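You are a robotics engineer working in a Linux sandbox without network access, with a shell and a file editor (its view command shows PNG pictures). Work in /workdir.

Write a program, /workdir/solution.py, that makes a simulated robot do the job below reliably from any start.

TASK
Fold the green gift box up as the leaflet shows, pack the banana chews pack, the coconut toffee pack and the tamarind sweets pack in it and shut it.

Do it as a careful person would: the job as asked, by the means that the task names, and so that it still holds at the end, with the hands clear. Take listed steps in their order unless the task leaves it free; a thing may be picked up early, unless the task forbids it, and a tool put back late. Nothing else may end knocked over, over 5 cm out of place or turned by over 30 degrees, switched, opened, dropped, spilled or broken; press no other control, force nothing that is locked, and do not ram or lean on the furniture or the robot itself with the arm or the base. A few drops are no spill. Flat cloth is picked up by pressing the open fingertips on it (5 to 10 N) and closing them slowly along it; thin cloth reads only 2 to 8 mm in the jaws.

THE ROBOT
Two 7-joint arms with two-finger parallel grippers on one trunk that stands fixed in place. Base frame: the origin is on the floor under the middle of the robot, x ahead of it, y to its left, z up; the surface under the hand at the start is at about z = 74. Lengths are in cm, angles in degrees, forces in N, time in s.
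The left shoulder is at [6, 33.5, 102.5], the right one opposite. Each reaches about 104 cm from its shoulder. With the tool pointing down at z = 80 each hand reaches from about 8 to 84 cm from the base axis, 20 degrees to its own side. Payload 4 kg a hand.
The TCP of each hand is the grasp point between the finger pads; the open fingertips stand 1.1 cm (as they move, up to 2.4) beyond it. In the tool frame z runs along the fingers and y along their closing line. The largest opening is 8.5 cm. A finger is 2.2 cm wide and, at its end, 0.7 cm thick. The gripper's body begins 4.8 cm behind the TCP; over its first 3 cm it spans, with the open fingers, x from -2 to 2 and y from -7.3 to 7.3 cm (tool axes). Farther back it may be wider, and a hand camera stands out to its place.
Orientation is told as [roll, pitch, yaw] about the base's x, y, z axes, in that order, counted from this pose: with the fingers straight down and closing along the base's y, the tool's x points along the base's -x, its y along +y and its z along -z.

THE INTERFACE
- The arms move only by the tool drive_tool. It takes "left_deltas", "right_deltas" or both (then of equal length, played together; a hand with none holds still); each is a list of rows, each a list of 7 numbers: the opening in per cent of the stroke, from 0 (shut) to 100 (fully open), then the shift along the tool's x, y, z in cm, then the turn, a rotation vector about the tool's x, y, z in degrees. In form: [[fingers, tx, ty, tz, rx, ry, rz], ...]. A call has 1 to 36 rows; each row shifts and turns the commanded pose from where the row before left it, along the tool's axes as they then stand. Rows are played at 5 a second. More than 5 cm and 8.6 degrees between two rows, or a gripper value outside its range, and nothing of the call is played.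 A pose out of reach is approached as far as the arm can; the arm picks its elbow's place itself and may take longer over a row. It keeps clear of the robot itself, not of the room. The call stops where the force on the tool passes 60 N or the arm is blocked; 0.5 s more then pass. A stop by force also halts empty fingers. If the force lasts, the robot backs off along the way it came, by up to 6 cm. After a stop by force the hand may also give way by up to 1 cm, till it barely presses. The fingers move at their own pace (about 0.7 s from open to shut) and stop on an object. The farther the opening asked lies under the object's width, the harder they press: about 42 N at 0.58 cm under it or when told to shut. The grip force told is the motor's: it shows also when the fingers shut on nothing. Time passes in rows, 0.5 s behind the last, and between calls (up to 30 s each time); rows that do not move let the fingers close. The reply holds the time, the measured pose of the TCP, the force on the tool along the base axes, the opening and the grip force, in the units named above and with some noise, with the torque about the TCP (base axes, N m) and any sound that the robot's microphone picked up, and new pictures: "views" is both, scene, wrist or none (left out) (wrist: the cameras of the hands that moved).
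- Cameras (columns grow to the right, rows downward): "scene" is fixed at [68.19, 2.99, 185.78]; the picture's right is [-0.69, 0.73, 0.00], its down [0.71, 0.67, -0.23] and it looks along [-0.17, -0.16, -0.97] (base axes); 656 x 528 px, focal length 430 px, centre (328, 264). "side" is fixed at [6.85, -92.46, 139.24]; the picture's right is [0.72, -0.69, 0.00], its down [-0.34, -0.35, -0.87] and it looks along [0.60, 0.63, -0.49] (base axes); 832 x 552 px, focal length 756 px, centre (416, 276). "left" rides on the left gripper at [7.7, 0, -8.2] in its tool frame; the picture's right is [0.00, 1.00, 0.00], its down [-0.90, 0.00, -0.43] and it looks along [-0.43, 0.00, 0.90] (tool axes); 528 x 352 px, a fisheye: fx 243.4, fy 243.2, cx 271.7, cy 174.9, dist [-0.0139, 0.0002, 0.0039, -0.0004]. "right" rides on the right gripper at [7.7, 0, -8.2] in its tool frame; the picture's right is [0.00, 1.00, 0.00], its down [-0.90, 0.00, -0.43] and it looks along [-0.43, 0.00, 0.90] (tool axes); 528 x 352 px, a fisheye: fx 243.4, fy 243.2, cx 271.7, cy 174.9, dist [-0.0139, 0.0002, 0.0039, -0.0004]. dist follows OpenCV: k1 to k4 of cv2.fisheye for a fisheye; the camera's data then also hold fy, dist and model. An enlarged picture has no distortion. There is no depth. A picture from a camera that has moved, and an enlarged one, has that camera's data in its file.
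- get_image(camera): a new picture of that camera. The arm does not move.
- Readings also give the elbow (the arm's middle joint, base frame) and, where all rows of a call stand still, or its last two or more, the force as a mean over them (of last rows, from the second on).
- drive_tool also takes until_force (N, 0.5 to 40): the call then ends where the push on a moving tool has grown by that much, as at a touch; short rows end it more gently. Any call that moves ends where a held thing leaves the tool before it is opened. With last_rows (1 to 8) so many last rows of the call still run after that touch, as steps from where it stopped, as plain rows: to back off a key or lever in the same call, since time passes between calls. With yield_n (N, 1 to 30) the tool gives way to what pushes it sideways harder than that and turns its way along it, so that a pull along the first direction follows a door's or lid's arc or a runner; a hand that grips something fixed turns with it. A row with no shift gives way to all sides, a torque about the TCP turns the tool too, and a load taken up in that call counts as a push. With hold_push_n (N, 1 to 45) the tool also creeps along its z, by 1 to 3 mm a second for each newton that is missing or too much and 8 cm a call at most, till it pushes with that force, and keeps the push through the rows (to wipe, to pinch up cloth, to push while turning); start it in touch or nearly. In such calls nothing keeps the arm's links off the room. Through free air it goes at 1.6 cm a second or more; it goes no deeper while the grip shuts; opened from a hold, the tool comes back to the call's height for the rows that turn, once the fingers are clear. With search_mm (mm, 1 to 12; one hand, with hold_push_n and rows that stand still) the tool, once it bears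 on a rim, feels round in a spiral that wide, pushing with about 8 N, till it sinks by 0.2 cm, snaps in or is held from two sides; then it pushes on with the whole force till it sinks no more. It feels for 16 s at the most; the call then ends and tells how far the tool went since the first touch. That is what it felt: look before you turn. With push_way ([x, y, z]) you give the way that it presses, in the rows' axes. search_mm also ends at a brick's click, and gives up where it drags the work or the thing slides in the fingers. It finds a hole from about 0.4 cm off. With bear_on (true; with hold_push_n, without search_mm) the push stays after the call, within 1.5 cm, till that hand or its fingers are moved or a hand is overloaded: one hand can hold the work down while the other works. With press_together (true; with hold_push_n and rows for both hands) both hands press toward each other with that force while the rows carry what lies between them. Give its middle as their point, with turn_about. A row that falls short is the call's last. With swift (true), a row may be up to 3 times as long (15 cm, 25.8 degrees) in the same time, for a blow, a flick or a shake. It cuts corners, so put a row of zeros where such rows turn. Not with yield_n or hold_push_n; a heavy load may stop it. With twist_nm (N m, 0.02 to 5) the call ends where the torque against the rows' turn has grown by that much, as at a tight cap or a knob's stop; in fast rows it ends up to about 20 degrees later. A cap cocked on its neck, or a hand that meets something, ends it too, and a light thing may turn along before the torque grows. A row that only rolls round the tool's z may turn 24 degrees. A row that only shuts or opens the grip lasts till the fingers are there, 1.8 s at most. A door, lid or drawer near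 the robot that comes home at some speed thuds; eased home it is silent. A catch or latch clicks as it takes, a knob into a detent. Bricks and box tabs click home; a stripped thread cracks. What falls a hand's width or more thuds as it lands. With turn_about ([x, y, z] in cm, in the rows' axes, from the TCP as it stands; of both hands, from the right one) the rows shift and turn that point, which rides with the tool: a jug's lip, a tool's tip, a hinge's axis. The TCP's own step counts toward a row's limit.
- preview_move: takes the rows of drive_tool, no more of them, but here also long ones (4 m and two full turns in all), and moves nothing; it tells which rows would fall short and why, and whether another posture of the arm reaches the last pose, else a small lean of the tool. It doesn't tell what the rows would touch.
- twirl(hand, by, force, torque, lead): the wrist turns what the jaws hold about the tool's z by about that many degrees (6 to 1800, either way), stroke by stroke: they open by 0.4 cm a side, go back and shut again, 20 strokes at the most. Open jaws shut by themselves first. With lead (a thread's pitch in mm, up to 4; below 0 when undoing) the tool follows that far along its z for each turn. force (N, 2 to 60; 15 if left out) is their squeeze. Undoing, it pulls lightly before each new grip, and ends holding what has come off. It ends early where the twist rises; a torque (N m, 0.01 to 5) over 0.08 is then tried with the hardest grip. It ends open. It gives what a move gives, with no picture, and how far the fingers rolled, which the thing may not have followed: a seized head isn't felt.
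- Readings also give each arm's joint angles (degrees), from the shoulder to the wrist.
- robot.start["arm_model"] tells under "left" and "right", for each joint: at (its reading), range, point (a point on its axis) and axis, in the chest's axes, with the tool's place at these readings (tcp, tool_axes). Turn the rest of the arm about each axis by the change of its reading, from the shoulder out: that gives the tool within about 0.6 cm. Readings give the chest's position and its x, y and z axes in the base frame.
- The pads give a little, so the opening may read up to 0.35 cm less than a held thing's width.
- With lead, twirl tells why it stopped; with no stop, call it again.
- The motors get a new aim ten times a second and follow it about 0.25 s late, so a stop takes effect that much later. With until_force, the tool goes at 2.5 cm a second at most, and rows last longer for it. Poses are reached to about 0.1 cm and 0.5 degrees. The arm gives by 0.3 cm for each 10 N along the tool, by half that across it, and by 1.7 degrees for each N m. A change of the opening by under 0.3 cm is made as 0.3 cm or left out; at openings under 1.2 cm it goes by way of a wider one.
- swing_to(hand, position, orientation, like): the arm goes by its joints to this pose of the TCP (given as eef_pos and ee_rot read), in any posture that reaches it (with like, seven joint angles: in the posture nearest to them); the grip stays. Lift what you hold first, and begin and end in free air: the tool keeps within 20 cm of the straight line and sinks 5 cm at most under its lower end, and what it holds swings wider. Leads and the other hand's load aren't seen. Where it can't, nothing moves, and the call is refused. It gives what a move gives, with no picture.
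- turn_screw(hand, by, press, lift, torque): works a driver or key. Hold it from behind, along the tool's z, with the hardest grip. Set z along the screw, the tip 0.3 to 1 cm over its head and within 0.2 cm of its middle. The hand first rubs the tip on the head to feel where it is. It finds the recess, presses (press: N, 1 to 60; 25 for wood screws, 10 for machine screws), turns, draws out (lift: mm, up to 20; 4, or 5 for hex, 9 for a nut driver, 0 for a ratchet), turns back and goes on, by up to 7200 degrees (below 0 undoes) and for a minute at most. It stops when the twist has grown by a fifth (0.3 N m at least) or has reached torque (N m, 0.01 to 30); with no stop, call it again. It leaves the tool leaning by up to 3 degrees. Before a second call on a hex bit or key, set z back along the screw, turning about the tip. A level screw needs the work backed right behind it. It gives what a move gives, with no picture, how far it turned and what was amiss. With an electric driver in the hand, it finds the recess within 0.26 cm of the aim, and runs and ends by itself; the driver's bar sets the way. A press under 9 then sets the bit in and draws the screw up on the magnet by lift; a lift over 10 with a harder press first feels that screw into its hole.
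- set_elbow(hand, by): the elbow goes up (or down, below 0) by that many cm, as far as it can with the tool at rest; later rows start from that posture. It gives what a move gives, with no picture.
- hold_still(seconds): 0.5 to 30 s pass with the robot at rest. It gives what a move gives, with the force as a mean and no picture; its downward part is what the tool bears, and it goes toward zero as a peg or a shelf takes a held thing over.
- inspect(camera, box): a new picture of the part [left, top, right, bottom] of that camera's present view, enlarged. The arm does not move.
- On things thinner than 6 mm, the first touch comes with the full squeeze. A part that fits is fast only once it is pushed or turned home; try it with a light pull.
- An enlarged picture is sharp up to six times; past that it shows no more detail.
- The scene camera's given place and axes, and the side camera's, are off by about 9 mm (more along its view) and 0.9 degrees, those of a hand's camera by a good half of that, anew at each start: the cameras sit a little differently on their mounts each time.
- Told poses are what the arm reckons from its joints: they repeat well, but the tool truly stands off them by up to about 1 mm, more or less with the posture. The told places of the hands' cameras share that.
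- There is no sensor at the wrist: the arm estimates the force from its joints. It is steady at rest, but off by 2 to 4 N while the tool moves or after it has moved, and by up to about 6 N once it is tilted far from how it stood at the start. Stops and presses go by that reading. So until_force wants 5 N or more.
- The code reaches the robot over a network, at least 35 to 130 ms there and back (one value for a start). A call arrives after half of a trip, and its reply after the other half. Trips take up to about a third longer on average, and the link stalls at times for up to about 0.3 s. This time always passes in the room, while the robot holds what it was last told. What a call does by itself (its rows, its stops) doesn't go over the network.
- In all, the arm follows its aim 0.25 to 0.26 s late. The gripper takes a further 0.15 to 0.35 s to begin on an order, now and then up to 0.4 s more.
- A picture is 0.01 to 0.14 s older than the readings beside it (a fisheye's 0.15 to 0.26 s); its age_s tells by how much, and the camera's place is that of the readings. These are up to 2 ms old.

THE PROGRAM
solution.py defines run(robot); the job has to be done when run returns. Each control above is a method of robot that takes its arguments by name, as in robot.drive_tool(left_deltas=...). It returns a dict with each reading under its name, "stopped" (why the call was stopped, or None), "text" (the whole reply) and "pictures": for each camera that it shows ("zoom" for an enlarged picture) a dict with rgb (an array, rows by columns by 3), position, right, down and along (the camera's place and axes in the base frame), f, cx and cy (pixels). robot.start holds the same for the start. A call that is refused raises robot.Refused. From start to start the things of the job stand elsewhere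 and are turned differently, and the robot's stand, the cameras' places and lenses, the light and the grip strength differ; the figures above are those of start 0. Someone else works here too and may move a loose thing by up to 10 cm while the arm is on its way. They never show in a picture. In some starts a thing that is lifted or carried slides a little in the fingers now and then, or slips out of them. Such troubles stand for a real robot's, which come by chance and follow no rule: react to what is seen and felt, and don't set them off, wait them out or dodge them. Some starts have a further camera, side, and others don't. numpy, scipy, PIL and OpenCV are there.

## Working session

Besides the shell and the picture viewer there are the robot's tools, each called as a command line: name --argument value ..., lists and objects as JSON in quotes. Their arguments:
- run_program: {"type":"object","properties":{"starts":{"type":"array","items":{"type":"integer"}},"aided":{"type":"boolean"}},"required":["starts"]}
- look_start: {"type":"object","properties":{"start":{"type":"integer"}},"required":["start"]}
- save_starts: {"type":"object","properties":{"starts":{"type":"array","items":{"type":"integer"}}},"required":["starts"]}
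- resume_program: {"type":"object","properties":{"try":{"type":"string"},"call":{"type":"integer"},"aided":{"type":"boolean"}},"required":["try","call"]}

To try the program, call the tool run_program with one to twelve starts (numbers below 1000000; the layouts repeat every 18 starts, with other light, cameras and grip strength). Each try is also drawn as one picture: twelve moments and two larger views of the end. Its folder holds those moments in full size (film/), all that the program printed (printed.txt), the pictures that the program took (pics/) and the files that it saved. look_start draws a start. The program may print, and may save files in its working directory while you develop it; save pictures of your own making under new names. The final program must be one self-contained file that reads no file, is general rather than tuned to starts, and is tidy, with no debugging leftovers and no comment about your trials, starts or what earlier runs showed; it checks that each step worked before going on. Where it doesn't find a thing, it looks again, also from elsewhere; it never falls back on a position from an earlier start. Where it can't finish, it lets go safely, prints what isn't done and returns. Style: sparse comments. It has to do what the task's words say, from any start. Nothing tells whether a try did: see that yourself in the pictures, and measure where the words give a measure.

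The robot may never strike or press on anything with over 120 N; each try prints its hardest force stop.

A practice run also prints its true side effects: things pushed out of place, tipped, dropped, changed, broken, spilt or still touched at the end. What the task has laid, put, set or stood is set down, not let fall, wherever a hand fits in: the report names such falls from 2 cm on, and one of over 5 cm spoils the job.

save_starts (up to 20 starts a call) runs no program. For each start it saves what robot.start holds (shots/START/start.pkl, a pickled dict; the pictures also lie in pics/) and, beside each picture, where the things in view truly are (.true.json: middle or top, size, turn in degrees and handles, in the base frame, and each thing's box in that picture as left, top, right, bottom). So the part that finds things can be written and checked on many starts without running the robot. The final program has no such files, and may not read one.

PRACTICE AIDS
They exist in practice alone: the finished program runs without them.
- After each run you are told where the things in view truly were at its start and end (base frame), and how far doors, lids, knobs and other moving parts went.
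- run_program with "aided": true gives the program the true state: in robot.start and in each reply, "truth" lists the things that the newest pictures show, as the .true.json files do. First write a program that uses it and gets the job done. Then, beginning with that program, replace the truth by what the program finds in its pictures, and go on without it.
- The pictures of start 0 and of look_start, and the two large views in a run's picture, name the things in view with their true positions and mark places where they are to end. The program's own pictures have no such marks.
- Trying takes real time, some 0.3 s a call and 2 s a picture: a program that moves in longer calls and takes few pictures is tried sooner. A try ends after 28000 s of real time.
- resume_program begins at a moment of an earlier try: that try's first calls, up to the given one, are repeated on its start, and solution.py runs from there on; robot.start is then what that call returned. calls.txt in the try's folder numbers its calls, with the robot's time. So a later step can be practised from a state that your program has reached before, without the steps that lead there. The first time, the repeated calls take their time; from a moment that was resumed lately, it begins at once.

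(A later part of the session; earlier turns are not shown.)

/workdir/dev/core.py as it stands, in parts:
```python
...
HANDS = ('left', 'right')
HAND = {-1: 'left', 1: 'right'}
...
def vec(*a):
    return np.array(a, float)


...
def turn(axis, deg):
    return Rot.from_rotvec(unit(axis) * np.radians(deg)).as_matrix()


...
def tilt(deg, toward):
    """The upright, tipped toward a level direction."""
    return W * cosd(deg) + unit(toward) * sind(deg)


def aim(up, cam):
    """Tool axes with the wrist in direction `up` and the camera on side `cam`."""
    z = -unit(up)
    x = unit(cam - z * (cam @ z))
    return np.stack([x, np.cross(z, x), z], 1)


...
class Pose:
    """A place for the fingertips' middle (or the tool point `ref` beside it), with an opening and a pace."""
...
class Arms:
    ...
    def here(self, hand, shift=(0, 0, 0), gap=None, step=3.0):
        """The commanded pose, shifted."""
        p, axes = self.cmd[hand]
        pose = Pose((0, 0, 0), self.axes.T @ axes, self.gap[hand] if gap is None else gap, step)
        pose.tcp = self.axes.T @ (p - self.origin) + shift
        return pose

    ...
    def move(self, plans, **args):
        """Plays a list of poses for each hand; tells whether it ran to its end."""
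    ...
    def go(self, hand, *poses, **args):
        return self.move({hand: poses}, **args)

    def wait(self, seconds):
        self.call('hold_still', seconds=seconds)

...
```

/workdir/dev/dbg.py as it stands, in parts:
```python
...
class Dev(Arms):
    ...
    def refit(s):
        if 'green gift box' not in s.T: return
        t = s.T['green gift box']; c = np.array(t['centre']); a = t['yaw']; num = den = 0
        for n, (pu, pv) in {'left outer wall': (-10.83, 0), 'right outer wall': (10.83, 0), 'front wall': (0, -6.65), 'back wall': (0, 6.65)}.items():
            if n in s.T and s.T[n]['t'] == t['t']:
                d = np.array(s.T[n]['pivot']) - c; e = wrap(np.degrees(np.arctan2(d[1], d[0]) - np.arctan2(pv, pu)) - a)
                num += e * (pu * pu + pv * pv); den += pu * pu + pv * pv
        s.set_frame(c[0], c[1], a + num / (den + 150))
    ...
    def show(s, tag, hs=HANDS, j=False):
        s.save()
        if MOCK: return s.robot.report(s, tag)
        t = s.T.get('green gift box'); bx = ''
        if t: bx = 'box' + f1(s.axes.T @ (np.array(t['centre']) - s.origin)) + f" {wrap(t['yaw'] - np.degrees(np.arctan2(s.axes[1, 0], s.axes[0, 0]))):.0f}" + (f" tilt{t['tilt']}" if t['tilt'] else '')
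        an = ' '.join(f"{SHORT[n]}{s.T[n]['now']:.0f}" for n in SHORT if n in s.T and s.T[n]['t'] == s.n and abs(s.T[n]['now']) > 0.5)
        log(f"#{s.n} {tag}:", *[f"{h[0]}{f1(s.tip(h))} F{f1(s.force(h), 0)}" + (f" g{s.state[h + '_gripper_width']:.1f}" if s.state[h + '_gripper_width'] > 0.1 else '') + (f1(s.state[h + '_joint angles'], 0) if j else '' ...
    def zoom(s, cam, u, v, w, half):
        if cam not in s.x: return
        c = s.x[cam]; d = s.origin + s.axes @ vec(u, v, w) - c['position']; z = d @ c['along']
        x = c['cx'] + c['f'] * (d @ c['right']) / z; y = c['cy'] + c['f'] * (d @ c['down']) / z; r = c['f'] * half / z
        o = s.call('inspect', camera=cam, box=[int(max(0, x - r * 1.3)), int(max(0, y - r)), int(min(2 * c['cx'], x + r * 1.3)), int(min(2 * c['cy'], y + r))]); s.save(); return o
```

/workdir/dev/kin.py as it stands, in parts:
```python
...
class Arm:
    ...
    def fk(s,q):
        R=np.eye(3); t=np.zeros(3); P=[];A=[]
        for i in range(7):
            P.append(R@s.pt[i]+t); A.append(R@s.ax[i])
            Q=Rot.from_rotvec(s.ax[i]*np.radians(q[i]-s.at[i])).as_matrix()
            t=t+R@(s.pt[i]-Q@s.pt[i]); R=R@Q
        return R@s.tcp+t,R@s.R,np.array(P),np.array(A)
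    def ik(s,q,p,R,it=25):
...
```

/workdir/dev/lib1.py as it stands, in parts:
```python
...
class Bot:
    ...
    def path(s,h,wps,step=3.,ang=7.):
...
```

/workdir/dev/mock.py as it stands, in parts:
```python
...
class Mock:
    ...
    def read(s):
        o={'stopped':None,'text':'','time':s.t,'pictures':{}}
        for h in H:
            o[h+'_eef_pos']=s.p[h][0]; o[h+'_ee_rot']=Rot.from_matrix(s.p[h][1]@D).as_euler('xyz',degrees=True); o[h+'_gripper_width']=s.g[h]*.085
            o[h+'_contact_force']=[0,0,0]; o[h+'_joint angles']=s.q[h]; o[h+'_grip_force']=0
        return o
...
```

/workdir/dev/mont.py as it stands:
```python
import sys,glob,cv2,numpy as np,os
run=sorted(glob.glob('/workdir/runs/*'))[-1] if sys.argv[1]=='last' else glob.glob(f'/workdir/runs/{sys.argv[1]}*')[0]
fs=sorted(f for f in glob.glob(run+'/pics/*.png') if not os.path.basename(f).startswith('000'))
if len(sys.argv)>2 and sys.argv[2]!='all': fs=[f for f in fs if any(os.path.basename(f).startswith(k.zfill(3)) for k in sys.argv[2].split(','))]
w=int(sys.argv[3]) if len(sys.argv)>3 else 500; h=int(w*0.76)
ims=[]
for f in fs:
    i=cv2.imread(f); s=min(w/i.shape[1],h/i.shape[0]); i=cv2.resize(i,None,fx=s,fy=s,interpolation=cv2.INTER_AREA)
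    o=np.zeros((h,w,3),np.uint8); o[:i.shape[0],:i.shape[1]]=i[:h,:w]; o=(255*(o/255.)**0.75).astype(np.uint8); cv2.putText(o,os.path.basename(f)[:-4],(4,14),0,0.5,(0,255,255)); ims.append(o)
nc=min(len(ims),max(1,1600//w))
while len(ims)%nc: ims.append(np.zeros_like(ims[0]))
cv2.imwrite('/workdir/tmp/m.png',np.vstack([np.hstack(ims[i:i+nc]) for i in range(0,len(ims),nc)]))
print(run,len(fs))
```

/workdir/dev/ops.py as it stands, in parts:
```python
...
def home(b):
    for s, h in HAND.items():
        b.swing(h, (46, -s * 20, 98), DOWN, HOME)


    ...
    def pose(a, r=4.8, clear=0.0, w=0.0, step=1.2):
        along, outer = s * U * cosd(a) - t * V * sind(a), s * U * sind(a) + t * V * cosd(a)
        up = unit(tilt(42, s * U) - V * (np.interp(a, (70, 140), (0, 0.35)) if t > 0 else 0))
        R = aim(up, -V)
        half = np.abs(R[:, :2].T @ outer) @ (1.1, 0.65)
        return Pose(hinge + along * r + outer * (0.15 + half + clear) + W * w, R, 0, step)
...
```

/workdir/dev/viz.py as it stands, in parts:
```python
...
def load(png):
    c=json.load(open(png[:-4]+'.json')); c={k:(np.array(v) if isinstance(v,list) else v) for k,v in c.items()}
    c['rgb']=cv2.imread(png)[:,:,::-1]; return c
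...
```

run_program --starts '[16]' --aided true

```text
start 16: the program ran to its end; ended at 174 s after 79 calls; force stops 0; side effects: none; picture: runs/020_start16/film.png
truly, at the start (base frame, cm): green gift box middle [52.9, -4.0, 74.1], turned -69.0 degrees; banana chews pack middle [44.2, 39.0, 75.1], turned -81.0 degrees; green gift box inside top [53.2, -3.9, 74.3], turned -69.0 degrees; coconut toffee pack middle [56.3, 27.6, 75.1], turned 3.0 degrees; tamarind sweets pack middle [40.9, -32.8, 75.1], turned -10.0 degrees; green gift box left inner wall middle [45.3, 15.8, 74.1], turned to 0.0 degrees (shut 90.0, open 0.0); green gift box left wall top middle [46.6, 12.5, 74.1], turned to 0.0 degrees (shut 90.0, open 0.0); green gift box front wall middle [43.6, -7.5, 74.1], turned to 0.0 degrees (shut 90.0, open 0.0); green gift box right front ear middle [48.6, -20.1, 74.1], turned to -0.0 degrees (shut 90.0, open 0.0); green gift box left outer wall middle [47.8, 9.2, 74.1], turned to 0.0 degrees (shut 90.0, open 0.0); green gift box left front ear middle [38.9, 5.1, 74.1], turned to -0.0 degrees (shut 90.0, open 0.0); green gift box right outer wall middle [57.9, -17.2, 74.1], turned to 0.0 degrees (shut 90.0, open 0.0); green gift box left back ear middle [57.2, 12.1, 74.1], turned to 0.0 degrees (shut 90.0, open 0.0); green gift box right wall top middle [59.2, -20.5, 74.1], turned to 0.0 degrees (shut 90.0, open 0.0); green gift box right inner wall middle [60.4, -23.8, 74.1], turned to 0.0 degrees (shut 90.0, open 0.0); green gift box back wall middle [62.1, -0.5, 74.1], turned to -0.0 degrees (shut 90.0, open 0.0)
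truly, at the end (base frame, cm): green gift box middle [56.8, -3.8, 74.2], turned -26.0 degrees; banana chews pack middle [44.2, 39.0, 75.1], turned -81.0 degrees; green gift box inside top [57.0, -3.4, 74.3], turned -26.0 degrees; coconut toffee pack middle [57.2, 29.9, 75.1], turned -18.0 degrees; tamarind sweets pack middle [40.9, -32.8, 75.1], turned -10.0 degrees; green gift box front wall middle [52.4, -12.7, 74.2], turned to 1.1 degrees (shut 90.0, open 0.0); green gift box right outer wall middle [69.5, -10.0, 74.2], turned to 0.3 degrees (shut 90.0, open 0.0); green gift box left inner wall middle [37.7, 5.5, 74.2], turned to 0.8 degrees (shut 90.0, open 0.0); green gift box back wall middle [61.2, 5.1, 74.2], turned to 1.1 degrees (shut 90.0, open 0.0); green gift box left wall top middle [40.9, 4.0, 74.2], turned to 0.7 degrees (shut 90.0, open 0.0); green gift box left outer wall middle [44.1, 2.4, 74.2], turned to 0.0 degrees (shut 90.0, open 0.0); green gift box right front ear middle [64.6, -18.5, 74.3], turned to 0.9 degrees (shut 90.0, open 0.0); green gift box right wall top middle [72.7, -11.6, 74.2], turned to 1.0 degrees (shut 90.0, open 0.0); green gift box right back ear middle [73.2, -1.0, 74.2], turned to 0.1 degrees (shut 90.0, open 0.0); green gift box left back ear middle [49.0, 10.9, 74.3], turned to 0.8 degrees (shut 90.0, open 0.0); green gift box left front ear middle [40.4, -6.6, 74.3], turned to 0.9 degrees (shut 90.0, open 0.0)
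truly, parts that move: green gift box left inner wall turns from 90 (shut) to 0 (open) degrees: 0 at the start, 0 to 1.2 on the way, 0.8 at the end; green gift box left wall top turns from 90 (shut) to 0 (open) degrees: 0 at the start, 0 to 1.2 on the way, 0.7 at the end; green gift box front wall turns from 90 (shut) to 0 (open) degrees: 0 at the start, 0 to 2.6 on the way, 1.1 at the end; green gift box right front ear turns from 90 (shut) to 0 (open) degrees: -0 at the start, -0 to 1 on the way, 0.9 at the end; green gift box left outer wall turns from 90 (shut) to 0 (open) degrees: 0 at the start, -0.5 to 10.1 on the way, 0 at the end; green gift box left front ear turns from 90 (shut) to 0 (open) degrees: -0 at the start, -0 to 1.2 on the way, 0.9 at the end; green gift box right outer wall turns from 90 (shut) to 0 (open) degrees: 0 at the start, -0.2 to 1.4 on the way, 0.3 at the end; green gift box left back ear turns from 90 (shut) to 0 (open) degrees: 0 at the start, 0 to 7.5 on the way, 0.8 at the end
```

```bash
cd /workdir; dev/lg; python3 dev/mont.py last
```

```text
#4 pressed: l[-12.2 3.9 0.6] F[-3 -5 18] r[12.3 -0.7 0.5] F[0 -4 17] box[0.0 0.0 0.1] 0 
#5 dragged: l[-11.4 4.0 0.6] F[9 -0 19] r[12.5 -0.2 0.6] F[4 4 17] box[3.1 1.3 0.1] 7 
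#6 canon: l[-12.3 3.8 9.6] F[2 -2 1] r[12.3 -0.7 9.6] F[-0 1 1] box[2.9 1.2 0.1] 7 
#7 pressed: l[-12.4 2.4 0.2] F[1 -4 18] g5.1 r[12.4 0.9 0.2] F[1 -4 16] g5.2 box[0.0 0.0 0.1] 0 
#8 dragged: l[-11.9 2.6 0.2] F[7 -1 16] g5.2 r[12.6 1.4 0.2] F[3 6 15] g5.2 box[1.5 0.6 0.1] 3 RT1
   #9>> stopped in row 3 (left hand): the held thing left the tool; the commanded pose is now the measured one
#9 canon: l[-12.5 2.3 0.7] F[2 -0 -1] g5.0 r[12.5 0.8 0.7] F[-2 -0 -0] g4.8 box[1.2 0.3 0.2] 2 RT1
#12 hold: l[-17.0 20.0 10.1] F[2 -1 1] r[4.0 20.6 0.5] F[2 -6 17] g8.6 box[0.0 0.0 0.2] -0 
#13 in e=0.01: l[-15.9 20.5 -0.0] F[-8 -2 5] box[0.0 0.1 0.2] -0 
#14    72: l[-12.4 20.6 5.2] F[-4 -2 8] box[0.1 0.1 0.2] -0 LW68
#16    off: l[-15.0 20.5 8.7] F[2 -1 -0] box[0.1 0.1 0.2] -0 LW34
   #18>> right hand out of reach, approached as far as the arm can: row 4 (row 4: the arm would meet the other arm; short by 0.9 cm and 0.0 degrees)
#18 hold: l[-15.0 20.5 8.7] F[1 -0 -0] r[1.4 7.7 9.5] F[0 0 0] g8.5 box[0.0 0.0 0.2] -0 LW34 RT1
#19 scoop: l[-10.8 18.9 3.6] F[1 -1 -1] g7.1 box[0.0 0.0 0.2] -0 LW34
#20 round wing: l[-11.2 19.0 1.5] F[3 -1 -1] g1.6 box[0.1 -0.0 0.2] -0 LW36
#23 140: l[-11.7 0.3 10.0] F[1 0 2] g0.3 r[1.5 7.7 9.6] F[0 -0 1] g8.5 box[6.3 5.6 4.3] 67 tilt16 FW3 BW10 LID81 LO8 LW-76 RT1
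#24 160: l[-11.6 -0.9 8.0] F[2 -1 3] g0.3[-10 74 9 82 116 -103 1] r[1.4 7.7 9.6] F[-0 1 2] g8.5[11 59 -62 89 83 66 87] box[6.0 5.2 4.6] 72 tilt19 FW2 BW7 LID90 LBE8 LO10 LW-92 RT1
#27 back: l[-11.8 9.0 12.2] F[2 -2 3] g0.3 r[1.4 7.7 9.6] F[-0 0 2] g8.5 box[6.6 8.2 3.9] 58 tilt16 FW1 BW3 LID79 LFE1 LBE1 LT1 LI1 LW-55 RBE9
#30 let go: l[-19.0 9.0 12.1] F[3 -2 0] g5.0 r[1.4 7.7 9.6] F[-0 1 2] g8.5 box[7.8 7.0 0.2] 62 FW1 BW1 LID49 LBE1 LT1 LW-50
   #35>> left hand out of reach, approached as far as the arm can: row 11 (row 11: the arm would meet the other arm; short by 2.8 cm and 5.0 degrees)
#35 hold: l[-6.4 -5.4 10.7] F[-23 18 4] g7.8 r[-6.3 -21.2 11.8] F[23 -19 -6] box[0.0 0.0 0.2] 0 FW1 BW1 LID49 LFE1 LBE1 LT1 LI1 LW-50 RFE1
   #36>> right hand out of reach, approached as far as the arm can: row 1 (row 1: the arm would meet the other arm; short by 2.8 cm and 6.0 degrees)
#36 in e=-23.71: r[-6.4 -21.1 11.8] F[23 -19 -6] box[0.0 0.0 0.2] 0 FW1 BW1 LID49 LFE1 LBE1 LT1 LI1 LW-50 RFE1
   #37>> right hand out of reach, approached as far as the arm can: row 1 (row 1: the arm would meet the other arm; short by 0.6 cm and 2.0 degrees)
#37    72: r[-6.4 -21.1 11.8] F[23 -19 -6] box[0.0 0.0 0.2] 0 FW1 BW1 LID49 LFE1 LBE1 LT1 LI1 LW-50 RFE1
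   #39>> right hand out of reach, approached as far as the arm can: row 4 (row 4: the arm would meet the other arm; short by 0.7 cm and 0.0 degrees)
#39    off: r[-4.6 -21.2 14.5] F[9 -17 -24] box[0.0 0.0 0.2] 0 FW1 BW1 LID49 LFE1 LBE1 LT1 LI1 LW-50 RFE1
   #40>> left hand out of reach, approached as far as the arm can: row 5 (row 5: the arm would meet the other arm; short by 1.9 cm and 0.0 degrees)
#41 hold: l[-1.3 1.4 0.3] F[-5 -1 23] g8.7 r[-4.9 -19.9 15.8] F[0 1 1] box[0.0 0.0 0.1] 0 FW1 BW1 LID49 LFE1 LBE1 LT1 RFE1 RT1
   #42>> right hand out of reach, approached as far as the arm can: row 7 (row 7: joint 6, 7 at its end (1 is at the shoulder); short by 0.4 cm and 1.0 degrees)
#42 scoop: r[7.5 -12.7 12.3] F[-1 0 -4] g4.5 box[0.0 0.0 0.1] 0 FW1 BW1 LID49 LFE1 LBE1 LT1 RFE1 RT1
   #43>> right hand out of reach, approached as far as the arm can: row 2 (row 2: joint 6, 7 at its end (1 is at the shoulder); short by 0.6 cm and 1.0 degrees)
#43 round ear: r[7.7 -12.6 12.3] F[-1 0 -1] g6.6 box[0.0 0.0 0.1] 0 FW1 BW1 LID49 LFE1 LBE1 LT1 RFE1 RT1
   #44>> right hand out of reach, approached as far as the arm can: row 1 (row 1: joint 6, 7 at its end (1 is at the shoulder); short by 1.3 cm and 3.0 degrees)
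   #46>> right hand out of reach, approached as far as the arm can: row 1 (row 1: joint 6, 7 at its end (1 is at the shoulder); short by 1.3 cm and 3.0 degrees)
#46 150: l[-1.2 1.4 0.3] F[-4 -1 22] g8.7 r[7.3 -12.4 11.3] F[0 1 -3] box[0.0 0.0 0.1] 0 FW1 BW1 LID49 LFE1 LBE1 LT1 RFE1 RT1
   #48>> right hand out of reach, approached as far as the arm can: row 6 (row 6: joint 6 at its end (1 is at the shoulder); short by 0.8 cm and 7.0 degrees)
#48 back: l[-1.2 1.4 0.3] F[-3 -2 22] g8.7 r[8.9 -10.4 8.8] F[-0 1 -1] box[0.0 0.0 0.1] 0 FW1 BW1 LID49 LFE1 LBE1 LT1 RFE1 RT1
   #51>> right hand out of reach, approached as far as the arm can: row 1 (row 1: joint 6 at its end (1 is at the shoulder); short by 2.0 cm and 0.0 degrees)
#51 let go: l[-1.2 1.4 0.3] F[-3 -2 22] g8.7 r[9.1 -10.4 9.2] F[-1 0 -3] g4.0 box[0.0 0.0 0.1] 0 FW1 BW1 LID49 LFE1 LBE1 LT1 RFE1 RT1
   #52>> stopped in row 5 (left hand): the held thing left the tool; the commanded pose is now the measured one
#53 walls: l[-1.4 1.3 1.3] F[-0 -1 0] g8.5 r[9.1 -10.4 9.2] F[-1 0 -3] g4.0 box[0.0 0.0 0.2] 0 FW1 BW1 LID49 LFE1 LBE1 LT1 RFE1 RT1
   #55>> right hand out of reach, approached as far as the arm can: row 1 (row 1: joint 6 at its end (1 is at the shoulder); short by 2.1 cm and 7.0 degrees)
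#56 hold: l[-2.9 -0.5 0.3] F[-5 -0 20] g7.2 r[9.1 -10.4 9.2] F[-0 1 -2] g3.5 box[0.0 0.0 0.1] 0 FW1 BW1 LFE1 LBE1 LT1 LI1 RFE1 RT1 RI1
   #57>> right hand out of reach, approached as far as the arm can: row 1 (row 1: joint 6, 7 at its end (1 is at the shoulder); short by 0.7 cm and 4.0 degrees)
   #58>> right hand out of reach, approached as far as the arm can: row 1 (row 1: joint 6, 7 at its end (1 is at the shoulder); short by 0.6 cm and 3.0 degrees)
#58 ear 1 -1: r[9.5 -10.6 8.6] F[-0 0 -3] box[0.0 0.0 0.1] 0 FW1 BW1 LFE1 LBE1 LT1 LI1 RFE1 RT1 RI1
   #60>> right hand out of reach, approached as far as the arm can: row 1 (row 1: joint 6, 7 at its end (1 is at the shoulder); short by 0.8 cm and 4.0 degrees)
#60    off: r[9.1 -10.1 8.0] F[-1 1 -3] box[0.0 0.0 0.1] 0 FW1 BW1 LFE1 LBE1 LT1 LI1 RFE1 RT1 RI1
   #61>> right hand out of reach, approached as far as the arm can: row 1 (row 1: joint 6, 7 at its end (1 is at the shoulder); short by 2.7 cm and 6.0 degrees)
   #62>> right hand out of reach, approached as far as the arm can: row 1 (row 1: joint 6, 7 at its end (1 is at the shoulder); short by 0.9 cm and 2.0 degrees)
#62 ear 1 1: r[9.1 -9.8 7.9] F[0 1 -3] box[0.0 0.0 0.1] 0 FW1 BW1 LFE1 LBE1 LT1 LI1 RFE1 RT1 RI1
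   #64>> right hand out of reach, approached as far as the arm can: row 2 (row 2: joint 6, 7 at its end (1 is at the shoulder); short by 0.7 cm and 2.0 degrees)
#64    off: r[8.5 -7.1 6.5] F[-1 2 -2] box[0.0 0.0 0.1] 0 FW1 BW1 LFE1 LBE1 LT1 LI1 RFE1 RT1 RI1
   #65>> stopped in row 5 (left hand): the held thing left the tool; the commanded pose is now the measured one
#66 ears: l[-3.0 -0.8 3.5] F[-1 -1 -0] g7.0 r[8.5 -7.0 6.5] F[-1 1 -3] box[0.0 0.0 0.1] 0 FW1 BW1 LID49 LFE1 LBE1 LT1 RFE1 RT1 RI1
   #68>> left hand out of reach, approached as far as the arm can: row 9 (row 9: joint 4 at its end (1 is at the shoulder); short by 1.7 cm and 3.0 degrees)
#69 hold: l[-22.6 -2.8 11.4] F[0 -3 1] r[3.0 -0.4 0.3] F[-3 -3 21] g7.2 box[0.1 0.0 0.1] 0 FW1 BW1 LFE1 LT1 LI1 RFE1 RT1 RI1
#71 ear -1 -1: l[-6.8 -3.6 1.1] F[-0 -2 -1] box[0.1 0.0 0.1] 0 FW1 BW1 LFE1 LBE1 LT1 LI1 RFE1 RT1
#73    off: l[-17.7 -0.6 10.0] F[1 -2 0] box[0.1 0.0 0.1] 0 FW1 BW1 LFE1 LBE1 LT1 LI1 RFE1 RT1
   #74>> left hand out of reach, approached as far as the arm can: row 7 (row 7: joint 4 at its end (1 is at the shoulder); short by 2.0 cm and 0.0 degrees)
#75 ear -1 1: l[-6.7 3.6 1.2] F[-2 -2 -1] box[0.1 0.0 0.1] 0 FW1 BW1 LFE1 LBE1 LT1 LI1 RFE1 RT1
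#77    off: l[-17.7 0.5 10.2] F[1 -2 -0] box[0.1 0.0 0.1] 0 FW1 BW1 LFE1 LBE1 LT1 LI1 RFE1 RT1
   #78>> stopped in row 5 (right hand): the held thing left the tool; the commanded pose is now the measured one
#79 ears: l[-17.7 0.5 10.1] F[0 -3 -0] r[3.1 -0.7 2.7] F[1 0 -1] g7.0 box[0.1 0.0 0.2] 0 FW1 BW1 LFE1 LBE1 LT1 LI1 RFE1 RT1
/workdir/runs/020_start16 9
```

```bash
cd /workdir; cat > dev/d1.py <<'E'


def run(robot):
    b = Dev(robot); b.refit()
    home(b)
    b.zoom('scene', 0, 8, 0, 22); b.refit()
    F = 'right'; sg = 1
    for R, gap, depth, step in ((aim(W, -V), 0, 0.7, 1), (aim(W, -V), 0, 0.7, 0.25), (aim(W, -V), 0, 0.05, 1), (aim(W, -V), 0, 1.5, 1), (aim(W, -V), 8.5, 0.7, 1), (aim(W, -V), 8.5, 0.7, 0.25), (aim(tilt(35, -V), -V), 0, 0.3, 1), (aim(tilt(35, -V), -V), 8.5, 0.3, 1), (aim(tilt(35, U), -V), 0, 0.4, 1)):
        b.refit(); P = vec(0, 2, 0)
        b.go(F, Pose(P + 4 * W, R, gap), Pose(P + 1.3 * W, R, gap, 2), Pose(P - depth * W, R, gap, 0.5)); b.wait(0.5)
        b.show(f'gap{gap} depth{depth} step{step} lean{np.degrees(np.arccos(-R[2,2])):.0f}', F)
        b.go(F, b.here(F, (-5 * sg, 0, 0), step=step)); b.wait(0.5); b.show('     moved', F); sg = -sg
        if not b.go(F, b.here(F, (0, 0, 4), step=1)): b.go(F, b.here(F, (0, 0, 3), step=1))
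    # a blank's own weight only: two hands, a turn
    for depth, da in ((0.05, 15), (0.7, -15), (1.4, 15)):
        b.refit(); R = aim(W, -V); P = {h: vec(s * 9, 2, 0) for s, h in HAND.items()}
        if depth < 0.1: b.go(F, Pose(P[F] + 6 * W, R))
        b.move({h: [Pose(P[h] + 6 * W, R), Pose(P[h] + W, R), Pose(P[h] - depth * W, R, 0, 0.5)] for h in HANDS})
        b.move({h: [Pose(turn(W, da * t) @ P[h] - depth * W, R) for t in np.arange(1, 9) / 8] for h in HANDS}); b.show(f'turn {da} depth {depth}')
        b.move({h: [b.here(h, (0, 0, 4), step=1)] for h in HANDS})
E
dev/mk ops.py d1.py
```

```text
(no output)
```

run_program --starts '[16]' --aided true

```text
start 16: the program ran to its end; ended at 100 s after 60 calls; force stops 1, the hardest at 60 N; side effects: none; picture: runs/021_start16/film.png
truly, at the start (base frame, cm): green gift box middle [52.9, -4.0, 74.1], turned -69.0 degrees; banana chews pack middle [44.2, 39.0, 75.1], turned -81.0 degrees; green gift box inside top [53.2, -3.9, 74.3], turned -69.0 degrees; coconut toffee pack middle [56.3, 27.6, 75.1], turned 3.0 degrees; tamarind sweets pack middle [40.9, -32.8, 75.1], turned -10.0 degrees; green gift box left inner wall middle [45.3, 15.8, 74.1], turned to 0.0 degrees (shut 90.0, open 0.0); green gift box left wall top middle [46.6, 12.5, 74.1], turned to 0.0 degrees (shut 90.0, open 0.0); green gift box front wall middle [43.6, -7.5, 74.1], turned to 0.0 degrees (shut 90.0, open 0.0); green gift box right front ear middle [48.6, -20.1, 74.1], turned to -0.0 degrees (shut 90.0, open 0.0); green gift box left outer wall middle [47.8, 9.2, 74.1], turned to 0.0 degrees (shut 90.0, open 0.0); green gift box left front ear middle [38.9, 5.1, 74.1], turned to -0.0 degrees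 (shut 90.0, open 0.0); green gift box right outer wall middle [57.9, -17.2, 74.1], turned to 0.0 degrees (shut 90.0, open 0.0); green gift box left back ear middle [57.2, 12.1, 74.1], turned to 0.0 degrees (shut 90.0, open 0.0); green gift box right wall top middle [59.2, -20.5, 74.1], turned to 0.0 degrees (shut 90.0, open 0.0); green gift box right inner wall middle [60.4, -23.8, 74.1], turned to 0.0 degrees (shut 90.0, open 0.0); green gift box back wall middle [62.1, -0.5, 74.1], turned to -0.0 degrees (shut 90.0, open 0.0)
truly, at the end (base frame, cm): green gift box middle [51.7, 1.5, 74.1], turned -68.0 degrees; banana chews pack middle [44.2, 39.0, 75.1], turned -81.0 degrees; green gift box inside top [52.1, 1.7, 74.3], turned -68.0 degrees; coconut toffee pack middle [56.3, 27.6, 75.1], turned 3.0 degrees; tamarind sweets pack middle [40.9, -32.8, 75.1], turned -10.0 degrees; green gift box left outer wall middle [46.5, 14.6, 74.2], turned to 0.0 degrees (shut 90.0, open 0.0); green gift box right outer wall middle [56.9, -11.6, 74.2], turned to 0.0 degrees (shut 90.0, open 0.0); green gift box right back ear middle [65.8, -7.4, 74.2], turned to 0.2 degrees (shut 90.0, open 0.0); green gift box left wall top middle [45.1, 17.9, 74.2], turned to -0.0 degrees (shut 90.0, open 0.0); green gift box back wall middle [60.9, 5.2, 74.1], turned to 0.0 degrees (shut 90.0, open 0.0); green gift box right wall top middle [58.3, -14.9, 74.2], turned to -0.0 degrees (shut 90.0, open 0.0); green gift box left front ear middle [37.6, 10.4, 74.2], turned to 0.3 degrees (shut 90.0, open 0.0); green gift box left back ear middle [55.8, 17.7, 74.2], turned to 0.0 degrees (shut 90.0, open 0.0); green gift box left inner wall middle [43.8, 21.2, 74.2], turned to -0.0 degrees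 (shut 90.0, open 0.0); green gift box front wall middle [42.5, -2.1, 74.2], turned to 0.3 degrees (shut 90.0, open 0.0); green gift box right inner wall middle [59.6, -18.2, 74.2], turned to 0.0 degrees (shut 90.0, open 0.0)
truly, parts that move: green gift box left inner wall turns from 90 (shut) to 0 (open) degrees: 0 at the start, 0 to 0 on the way, -0 at the end; green gift box left wall top turns from 90 (shut) to 0 (open) degrees: 0 at the start, 0 to 0 on the way, -0 at the end; green gift box front wall turns from 90 (shut) to 0 (open) degrees: 0 at the start, 0 to 0.3 on the way, 0.3 at the end; green gift box right front ear turns from 90 (shut) to 0 (open) degrees: -0 at the start, -0 to 0.2 on the way, 0.2 at the end; green gift box left outer wall turns from 90 (shut) to 0 (open) degrees: 0 at the start, 0 to 0.3 on the way, 0 at the end; green gift box left front ear turns from 90 (shut) to 0 (open) degrees: -0 at the start, -0 to 0.3 on the way, 0.3 at the end; green gift box right outer wall turns from 90 (shut) to 0 (open) degrees: 0 at the start, 0 to 0.3 on the way, 0 at the end; green gift box left back ear turns from 90 (shut) to 0 (open) degrees: 0 at the start, 0 to 0.1 on the way, 0 at the end
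```

```bash
cd /workdir; dev/lg; python3 - <<'E'
import pickle,numpy as np
st=pickle.load(open('/workdir/runs/020_start16/states.pkl','rb'))
for k in (3,6,9,11,12,16,17,18):
    o=st[k]['o']; print(k,[ (np.round(o[h+'_joint angles']).astype(int).tolist(),np.round(o[h+'_elbow']).astype(int).tolist()) for h in('left','right')])
E
```

```text
#5 gap0 depth0.7 step1 lean0: r[0.0 2.2 0.2] F[-1 -5 13] box[0.0 0.0 0.1] 0 
#7      moved: r[-4.5 2.5 0.2] F[5 0 13] box[-2.3 0.1 0.1] 0 
#10 gap0 depth0.7 step0.25 lean0: r[0.0 2.1 0.2] F[-0 -3 14] box[0.0 0.0 0.1] 0 
#12      moved: r[4.5 2.4 0.2] F[-6 -0 12] box[2.2 0.1 0.1] 0 
#15 gap0 depth0.05 step1 lean0: r[0.1 2.1 0.2] F[0 -0 4] box[0.0 0.0 0.1] -0 
#17      moved: r[-5.0 2.1 0.2] F[2 1 5] box[-1.8 0.0 0.1] -1 
#20 gap0 depth1.5 step1 lean0: r[0.0 2.1 0.2] F[2 -9 27] box[0.0 0.0 0.1] -0 
   #21>> stopped in row 4 (right hand): the force on the tool passed its limit at 60 N (the readings are from after the stop); the commanded pose is now the measured one
#22      moved: r[1.2 2.4 0.2] F[0 -1 -1] box[0.8 0.2 0.1] 1 
#25 gap8.5 depth0.7 step1 lean0: r[-0.1 2.1 0.2] F[2 -6 16] g8.6 box[0.0 0.0 0.1] 0 
#27      moved: r[-4.7 2.4 0.1] F[6 2 12] g8.6 box[-2.7 0.3 0.1] -1 
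#30 gap8.5 depth0.7 step0.25 lean0: r[-0.1 2.1 0.2] F[0 -5 14] g8.6 box[-0.1 0.1 0.1] 0 
#32      moved: r[4.4 2.3 0.1] F[-7 1 11] g8.7 box[1.8 0.2 0.1] 0 
   #33>> stopped in row 3 (right hand): the held thing left the tool; the commanded pose is now the measured one
#36 gap0 depth0.3 step1 lean35: r[-0.1 2.0 0.8] F[1 -6 21] box[-0.1 0.0 0.1] -0 
#38      moved: r[-4.3 2.3 0.8] F[5 1 20] box[-2.1 0.4 0.1] -0 
#41 gap8.5 depth0.3 step1 lean35: r[-0.1 2.1 0.8] F[-2 -3 21] g8.6 box[0.4 -0.1 0.1] 0 
#43      moved: r[4.2 2.4 0.7] F[-9 1 18] g8.7 box[2.5 0.1 0.1] 1 
   #44>> stopped in row 3 (right hand): the held thing left the tool; the commanded pose is now the measured one
#47 gap0 depth0.4 step1 lean35: r[-0.0 2.0 0.3] F[0 -3 11] box[0.0 0.1 0.1] -0 
#49      moved: r[-4.6 2.4 0.3] F[5 3 9] box[-3.9 0.4 0.1] -1 
#53 turn 15 depth 0.05: l[-9.2 -0.1 0.2] F[0 1 5] r[8.2 4.2 0.2] F[1 -2 5] box[-0.0 -0.1 0.1] 2 
#56 turn -15 depth 0.7: l[-8.1 3.9 0.2] F[-2 -10 19] r[9.2 0.1 0.2] F[0 7 9] box[0.0 0.1 0.1] 0 
#59 turn 15 depth 1.4: l[-8.9 0.9 0.2] F[2 11 24] r[8.5 4.2 0.2] F[3 -12 27] box[0.0 0.0 0.1] 1 
3 [([-12, 25, -42, 95, 18, 68, 145], [23, 37, 141]), ([-12, 25, -42, 95, 18, 67, 145], [23, -37, 141])]
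6 [([45, 30, 38, 117, 128, -26, 52], [22, 18, 139]), ([37, 32, -9, 106, 38, 40, 86], [24, -20, 138])]
9 [([47, 51, 46, 101, 132, -49, 28], [29, 9, 128]), ([11, 51, -33, 92, 35, 47, 115], [38, -27, 129])]
11 [([33, 64, 66, 56, 124, -86, -75], [38, 13, 120]), ([11, 51, -33, 92, 35, 47, 115], [38, -27, 129])]
12 [([33, 64, 66, 56, 124, -86, -75], [38, 13, 120]), ([21, 64, -26, 64, 48, 45, 121], [41, -20, 121])]
16 [([36, 70, 76, 54, 114, -91, -166], [39, 11, 116]), ([21, 64, -26, 63, 48, 46, 121], [41, -20, 121])]
17 [([36, 70, 76, 54, 114, -91, -166], [39, 11, 116]), ([20, 54, -29, 68, 45, 52, 122], [38, -22, 128])]
18 [([36, 70, 76, 54, 114, -91, -166], [39, 11, 116]), ([11, 59, -62, 89, 83, 66, 86], [41, -27, 125])]
```

```bash
cd /workdir; cat >> dev/kin.py <<'E'
def family(h,p,R,j1s=range(-90,121,15)):
    """postures for a TCP pose, one for each reading of joint 1 that has a solution"""
    a=Arm(h); keep=a.rng.copy(); rng=np.random.default_rng(0); out=[]
    for j1 in j1s:
        seen=[]
        for seed in ([j1,35,-35,80,20,70,140],[j1,50,0,70,0,60,0],[j1,50,40,90,0,60,-100],[j1,70,-60,90,0,40,100],[j1,50,30,110,70,20,60]):
            a.rng=keep.copy(); a.rng[0]=(j1-.01,j1+.01)
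            q,e,er=a.ik(np.array(seed,float),p,R,60)
            if e<0.1 and er<0.5 and q[1]>0 and not any(abs(q-s).max()<8 for s in seen): seen.append(q); out.append((q,a.fk(q)[2][3]))
    return out
E
cat > tmp/t2.py <<'E'
import sys; sys.path.insert(0,'dev')
from kin import *
exec(open('dev/core.py').read())
B=turn(W,-90); org=vec(49,5,74)
def show(h,pose):
    print(h)
    for q,e in family(h,org+B@pose.tcp,B@pose.axes,range(-60,101,20)):
        if q[5]>0: print('  ',np.round(q).astype(int),np.round(e).astype(int))
show('right',Pose((-3,-3.5,0.5),aim(tilt(33,-V),-V),8.5))
show('left',Pose((-1,1.8,0.3),aim(tilt(6,-V),-V),8.5))
E
python3 tmp/t2.py
cat > dev/d1.py <<'E'


def run(robot):
    b = Dev(robot); b.refit()
    home(b)
    b.zoom('scene', 0, 8, 0, 22); b.refit()
    F = 'right'
    b.go(F, Pose((5, 2, 8), aim(W, -U)), Pose((5, 2, 8), aim(W, V)))
    for lean, gap, depth, d in ((35, 0, 0.4, -U), (35, 0, 0.4, U), (35, 0, 0.4, V), (35, 0, 0.4, -V), (45, 0, 0.4, -U), (45, 0, 0.4, U), (45, 0, 0.0, V), (45, 0, 0.0, -V), (22, 0, 0.4, -U), (22, 0, 0.4, U), (45, 5, 0.4, -U), (45, 5, 0.4, U)):
        b.refit(); P = vec(0, 2, 0); R = aim(tilt(lean, U), V); ref = vec(0, np.sign(R[:, 1] @ -W) * gap / 2, 0)
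        b.go(F, Pose(P + 4 * W, R, gap, 3, ref), Pose(P + 1.3 * W, R, gap, 2, ref), Pose(P - depth * W, R, gap, 0.5, ref)); b.wait(0.5)
        b.show(f'gap{gap} depth{depth} lean{lean}', F)
        b.go(F, b.here(F, 7 * d, step=1)); b.wait(0.5); b.show('     moved', F)
        if not b.go(F, b.here(F, (0, 0, 4), step=1)): b.go(F, b.here(F, (0, 0, 3), step=1))
E
dev/mk ops.py d1.py
```

```text
right
   [ 40  57 -34 102  91  55  47] [ 33 -11 126]
   [ 60  50  -2 103  74  32  52] [ 23  -5 129]
   [ 80  53  28 104  32  14  85] [ 12   0 128]
left
   [  0  66 -62  95  72  61  94] [ 44  34 120]
   [ 20  49 -21  96  33  36 120] [ 36  23 130]
   [ 40  47  11  97  -9  32 155] [ 30  14 131]
   [  60   54   45   98  -50   44 -172] [ 24   4 127]
```

run_program --starts '[16]' --aided true

```text
start 16: the program ran to its end; ended at 99 s after 64 calls; force stops 0; side effects: none; picture: runs/022_start16/film.png
truly, at the start (base frame, cm): green gift box middle [52.9, -4.0, 74.1], turned -69.0 degrees; banana chews pack middle [44.2, 39.0, 75.1], turned -81.0 degrees; green gift box inside top [53.2, -3.9, 74.3], turned -69.0 degrees; coconut toffee pack middle [56.3, 27.6, 75.1], turned 3.0 degrees; tamarind sweets pack middle [40.9, -32.8, 75.1], turned -10.0 degrees; green gift box left inner wall middle [45.3, 15.8, 74.1], turned to 0.0 degrees (shut 90.0, open 0.0); green gift box left wall top middle [46.6, 12.5, 74.1], turned to 0.0 degrees (shut 90.0, open 0.0); green gift box front wall middle [43.6, -7.5, 74.1], turned to 0.0 degrees (shut 90.0, open 0.0); green gift box right front ear middle [48.6, -20.1, 74.1], turned to -0.0 degrees (shut 90.0, open 0.0); green gift box left outer wall middle [47.8, 9.2, 74.1], turned to 0.0 degrees (shut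 90.0, open 0.0); green gift box left front ear middle [38.9, 5.1, 74.1], turned to -0.0 degrees (shut 90.0, open 0.0); green gift box right outer wall middle [57.9, -17.2, 74.1], turned to 0.0 degrees (shut 90.0, open 0.0); green gift box left back ear middle [57.2, 12.1, 74.1], turned to 0.0 degrees (shut 90.0, open 0.0); green gift box right wall top middle [59.2, -20.5, 74.1], turned to 0.0 degrees (shut 90.0, open 0.0); green gift box right inner wall middle [60.4, -23.8, 74.1], turned to 0.0 degrees (shut 90.0, open 0.0); green gift box back wall middle [62.1, -0.5, 74.1], turned to -0.0 degrees (shut 90.0, open 0.0)
truly, at the end (base frame, cm): green gift box middle [50.6, 2.6, 74.2], turned -69.0 degrees; banana chews pack middle [44.2, 39.0, 75.1], turned -81.0 degrees; green gift box inside top [51.0, 2.7, 74.3], turned -69.0 degrees; coconut toffee pack middle [56.3, 27.7, 75.1], turned 2.0 degrees; tamarind sweets pack middle [40.9, -32.8, 75.1], turned -10.0 degrees; green gift box back wall middle [59.9, 6.2, 74.1], turned to -0.0 degrees (shut 90.0, open 0.0); green gift box right outer wall middle [55.7, -10.6, 74.2], turned to 0.0 degrees (shut 90.0, open 0.0); green gift box right back ear middle [64.6, -6.5, 74.2], turned to 0.2 degrees (shut 90.0, open 0.0); green gift box front wall middle [41.4, -0.9, 74.2], turned to 0.2 degrees (shut 90.0, open 0.0); green gift box right wall top middle [56.9, -13.9, 74.2], turned to -0.0 degrees (shut 90.0, open 0.0); green gift box right front ear middle [46.3, -13.5, 74.2], turned to 0.0 degrees (shut 90.0, open 0.0); green gift box right inner wall middle [58.2, -17.2, 74.2], turned to -0.0 degrees (shut 90.0, open 0.0); green gift box lid middle [68.9, 9.6, 74.2], turned to 0.0 degrees (shut 90.0, open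 0.0); green gift box left outer wall middle [45.5, 15.8, 74.1], turned to -0.0 degrees (shut 90.0, open 0.0); green gift box left back ear middle [54.9, 18.7, 74.2], turned to 0.2 degrees (shut 90.0, open 0.0); green gift box right lid wing middle [73.4, -1.6, 74.2], turned to 0.2 degrees (shut 90.0, open 0.0)
truly, parts that move: green gift box left inner wall turns from 90 (shut) to 0 (open) degrees: 0 at the start, 0 to 0 on the way, 0 at the end; green gift box left wall top turns from 90 (shut) to 0 (open) degrees: 0 at the start, 0 to 0.1 on the way, 0.1 at the end; green gift box front wall turns from 90 (shut) to 0 (open) degrees: 0 at the start, 0 to 0.2 on the way, 0.2 at the end; green gift box right front ear turns from 90 (shut) to 0 (open) degrees: -0 at the start, -0 to -0 on the way, 0 at the end; green gift box left outer wall turns from 90 (shut) to 0 (open) degrees: 0 at the start, 0 to 0.1 on the way, -0 at the end; green gift box left front ear turns from 90 (shut) to 0 (open) degrees: -0 at the start, -0 to -0 on the way, 0 at the end; green gift box right outer wall turns from 90 (shut) to 0 (open) degrees: 0 at the start, 0 to 0.4 on the way, 0 at the end; green gift box left back ear turns from 90 (shut) to 0 (open) degrees: 0 at the start, 0 to 0.2 on the way, 0.2 at the end
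```

```bash
cd /workdir; dev/lg
```

```text
#6 gap0 depth0.4 lean35: r[-0.0 2.1 0.4] F[1 -4 11] box[0.0 0.0 0.1] 0 
#8      moved: r[-6.6 2.5 0.4] F[3 1 8] box[-5.2 0.4 0.1] -1 
#11 gap0 depth0.4 lean35: r[0.0 2.2 0.4] F[1 -3 9] box[0.0 0.0 0.1] 0 
#13      moved: r[6.7 2.2 0.4] F[-4 1 9] box[4.3 0.1 0.1] 0 
#16 gap0 depth0.4 lean35: r[-0.0 2.1 0.3] F[1 -3 10] box[0.0 0.0 0.1] -0 
#18      moved: r[-0.0 9.1 0.4] F[0 -4 8] box[-0.4 4.5 0.1] 2 
#21 gap0 depth0.4 lean35: r[0.0 2.1 0.3] F[1 -3 10] box[0.0 0.0 0.1] 0 
#23      moved: r[0.1 -4.4 0.4] F[-1 6 8] box[-0.2 -4.1 0.1] -1 
#26 gap0 depth0.4 lean45: r[0.0 2.1 0.6] F[1 -4 13] box[0.0 0.0 0.1] 0 
#28      moved: r[-6.5 2.5 0.6] F[6 2 12] box[-6.0 0.3 0.1] -1 
#31 gap0 depth0.4 lean45: r[-0.1 2.1 0.6] F[1 -4 14] box[0.0 0.0 0.1] 0 
#33      moved: r[6.3 2.2 0.6] F[-7 2 10] box[4.8 0.1 0.1] 1 
#36 gap0 depth0.0 lean45: r[-0.0 2.1 0.6] F[-1 -1 6] box[0.0 0.0 0.1] 0 
#38      moved: r[-0.0 9.1 0.6] F[-0 -2 4] box[-0.3 4.3 0.1] 2 
#41 gap0 depth0.0 lean45: r[-0.0 2.1 0.6] F[-1 -0 4] box[0.0 0.0 0.1] 0 
#43      moved: r[0.0 -4.5 0.6] F[-1 6 5] box[-0.2 -4.5 0.1] -1 
#46 gap0 depth0.4 lean22: r[0.0 2.1 0.3] F[-0 -1 8] box[0.0 0.0 0.1] 0 
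#48      moved: r[-6.8 2.3 0.3] F[2 2 5] box[-4.5 0.2 0.1] -1 
#51 gap0 depth0.4 lean22: r[0.1 2.1 0.3] F[1 -2 5] box[0.0 0.0 0.1] 0 
#53      moved: r[6.8 2.2 0.3] F[-3 2 6] box[3.9 0.0 0.1] 1 
#56 gap5 depth0.4 lean45: r[-1.6 2.2 1.8] F[0 1 2] g5.1 box[-0.5 0.2 0.1] 0 
#58      moved: r[-8.7 2.1 1.7] F[1 3 2] g5.1 box[-6.3 0.1 0.1] -3 
#61 gap5 depth0.4 lean45: r[-1.6 2.2 1.8] F[2 1 1] g5.1 box[-0.4 0.1 0.1] -0 
#63      moved: r[5.4 2.1 1.7] F[-2 2 -0] g5.1 box[2.9 -0.1 0.1] 2 
```

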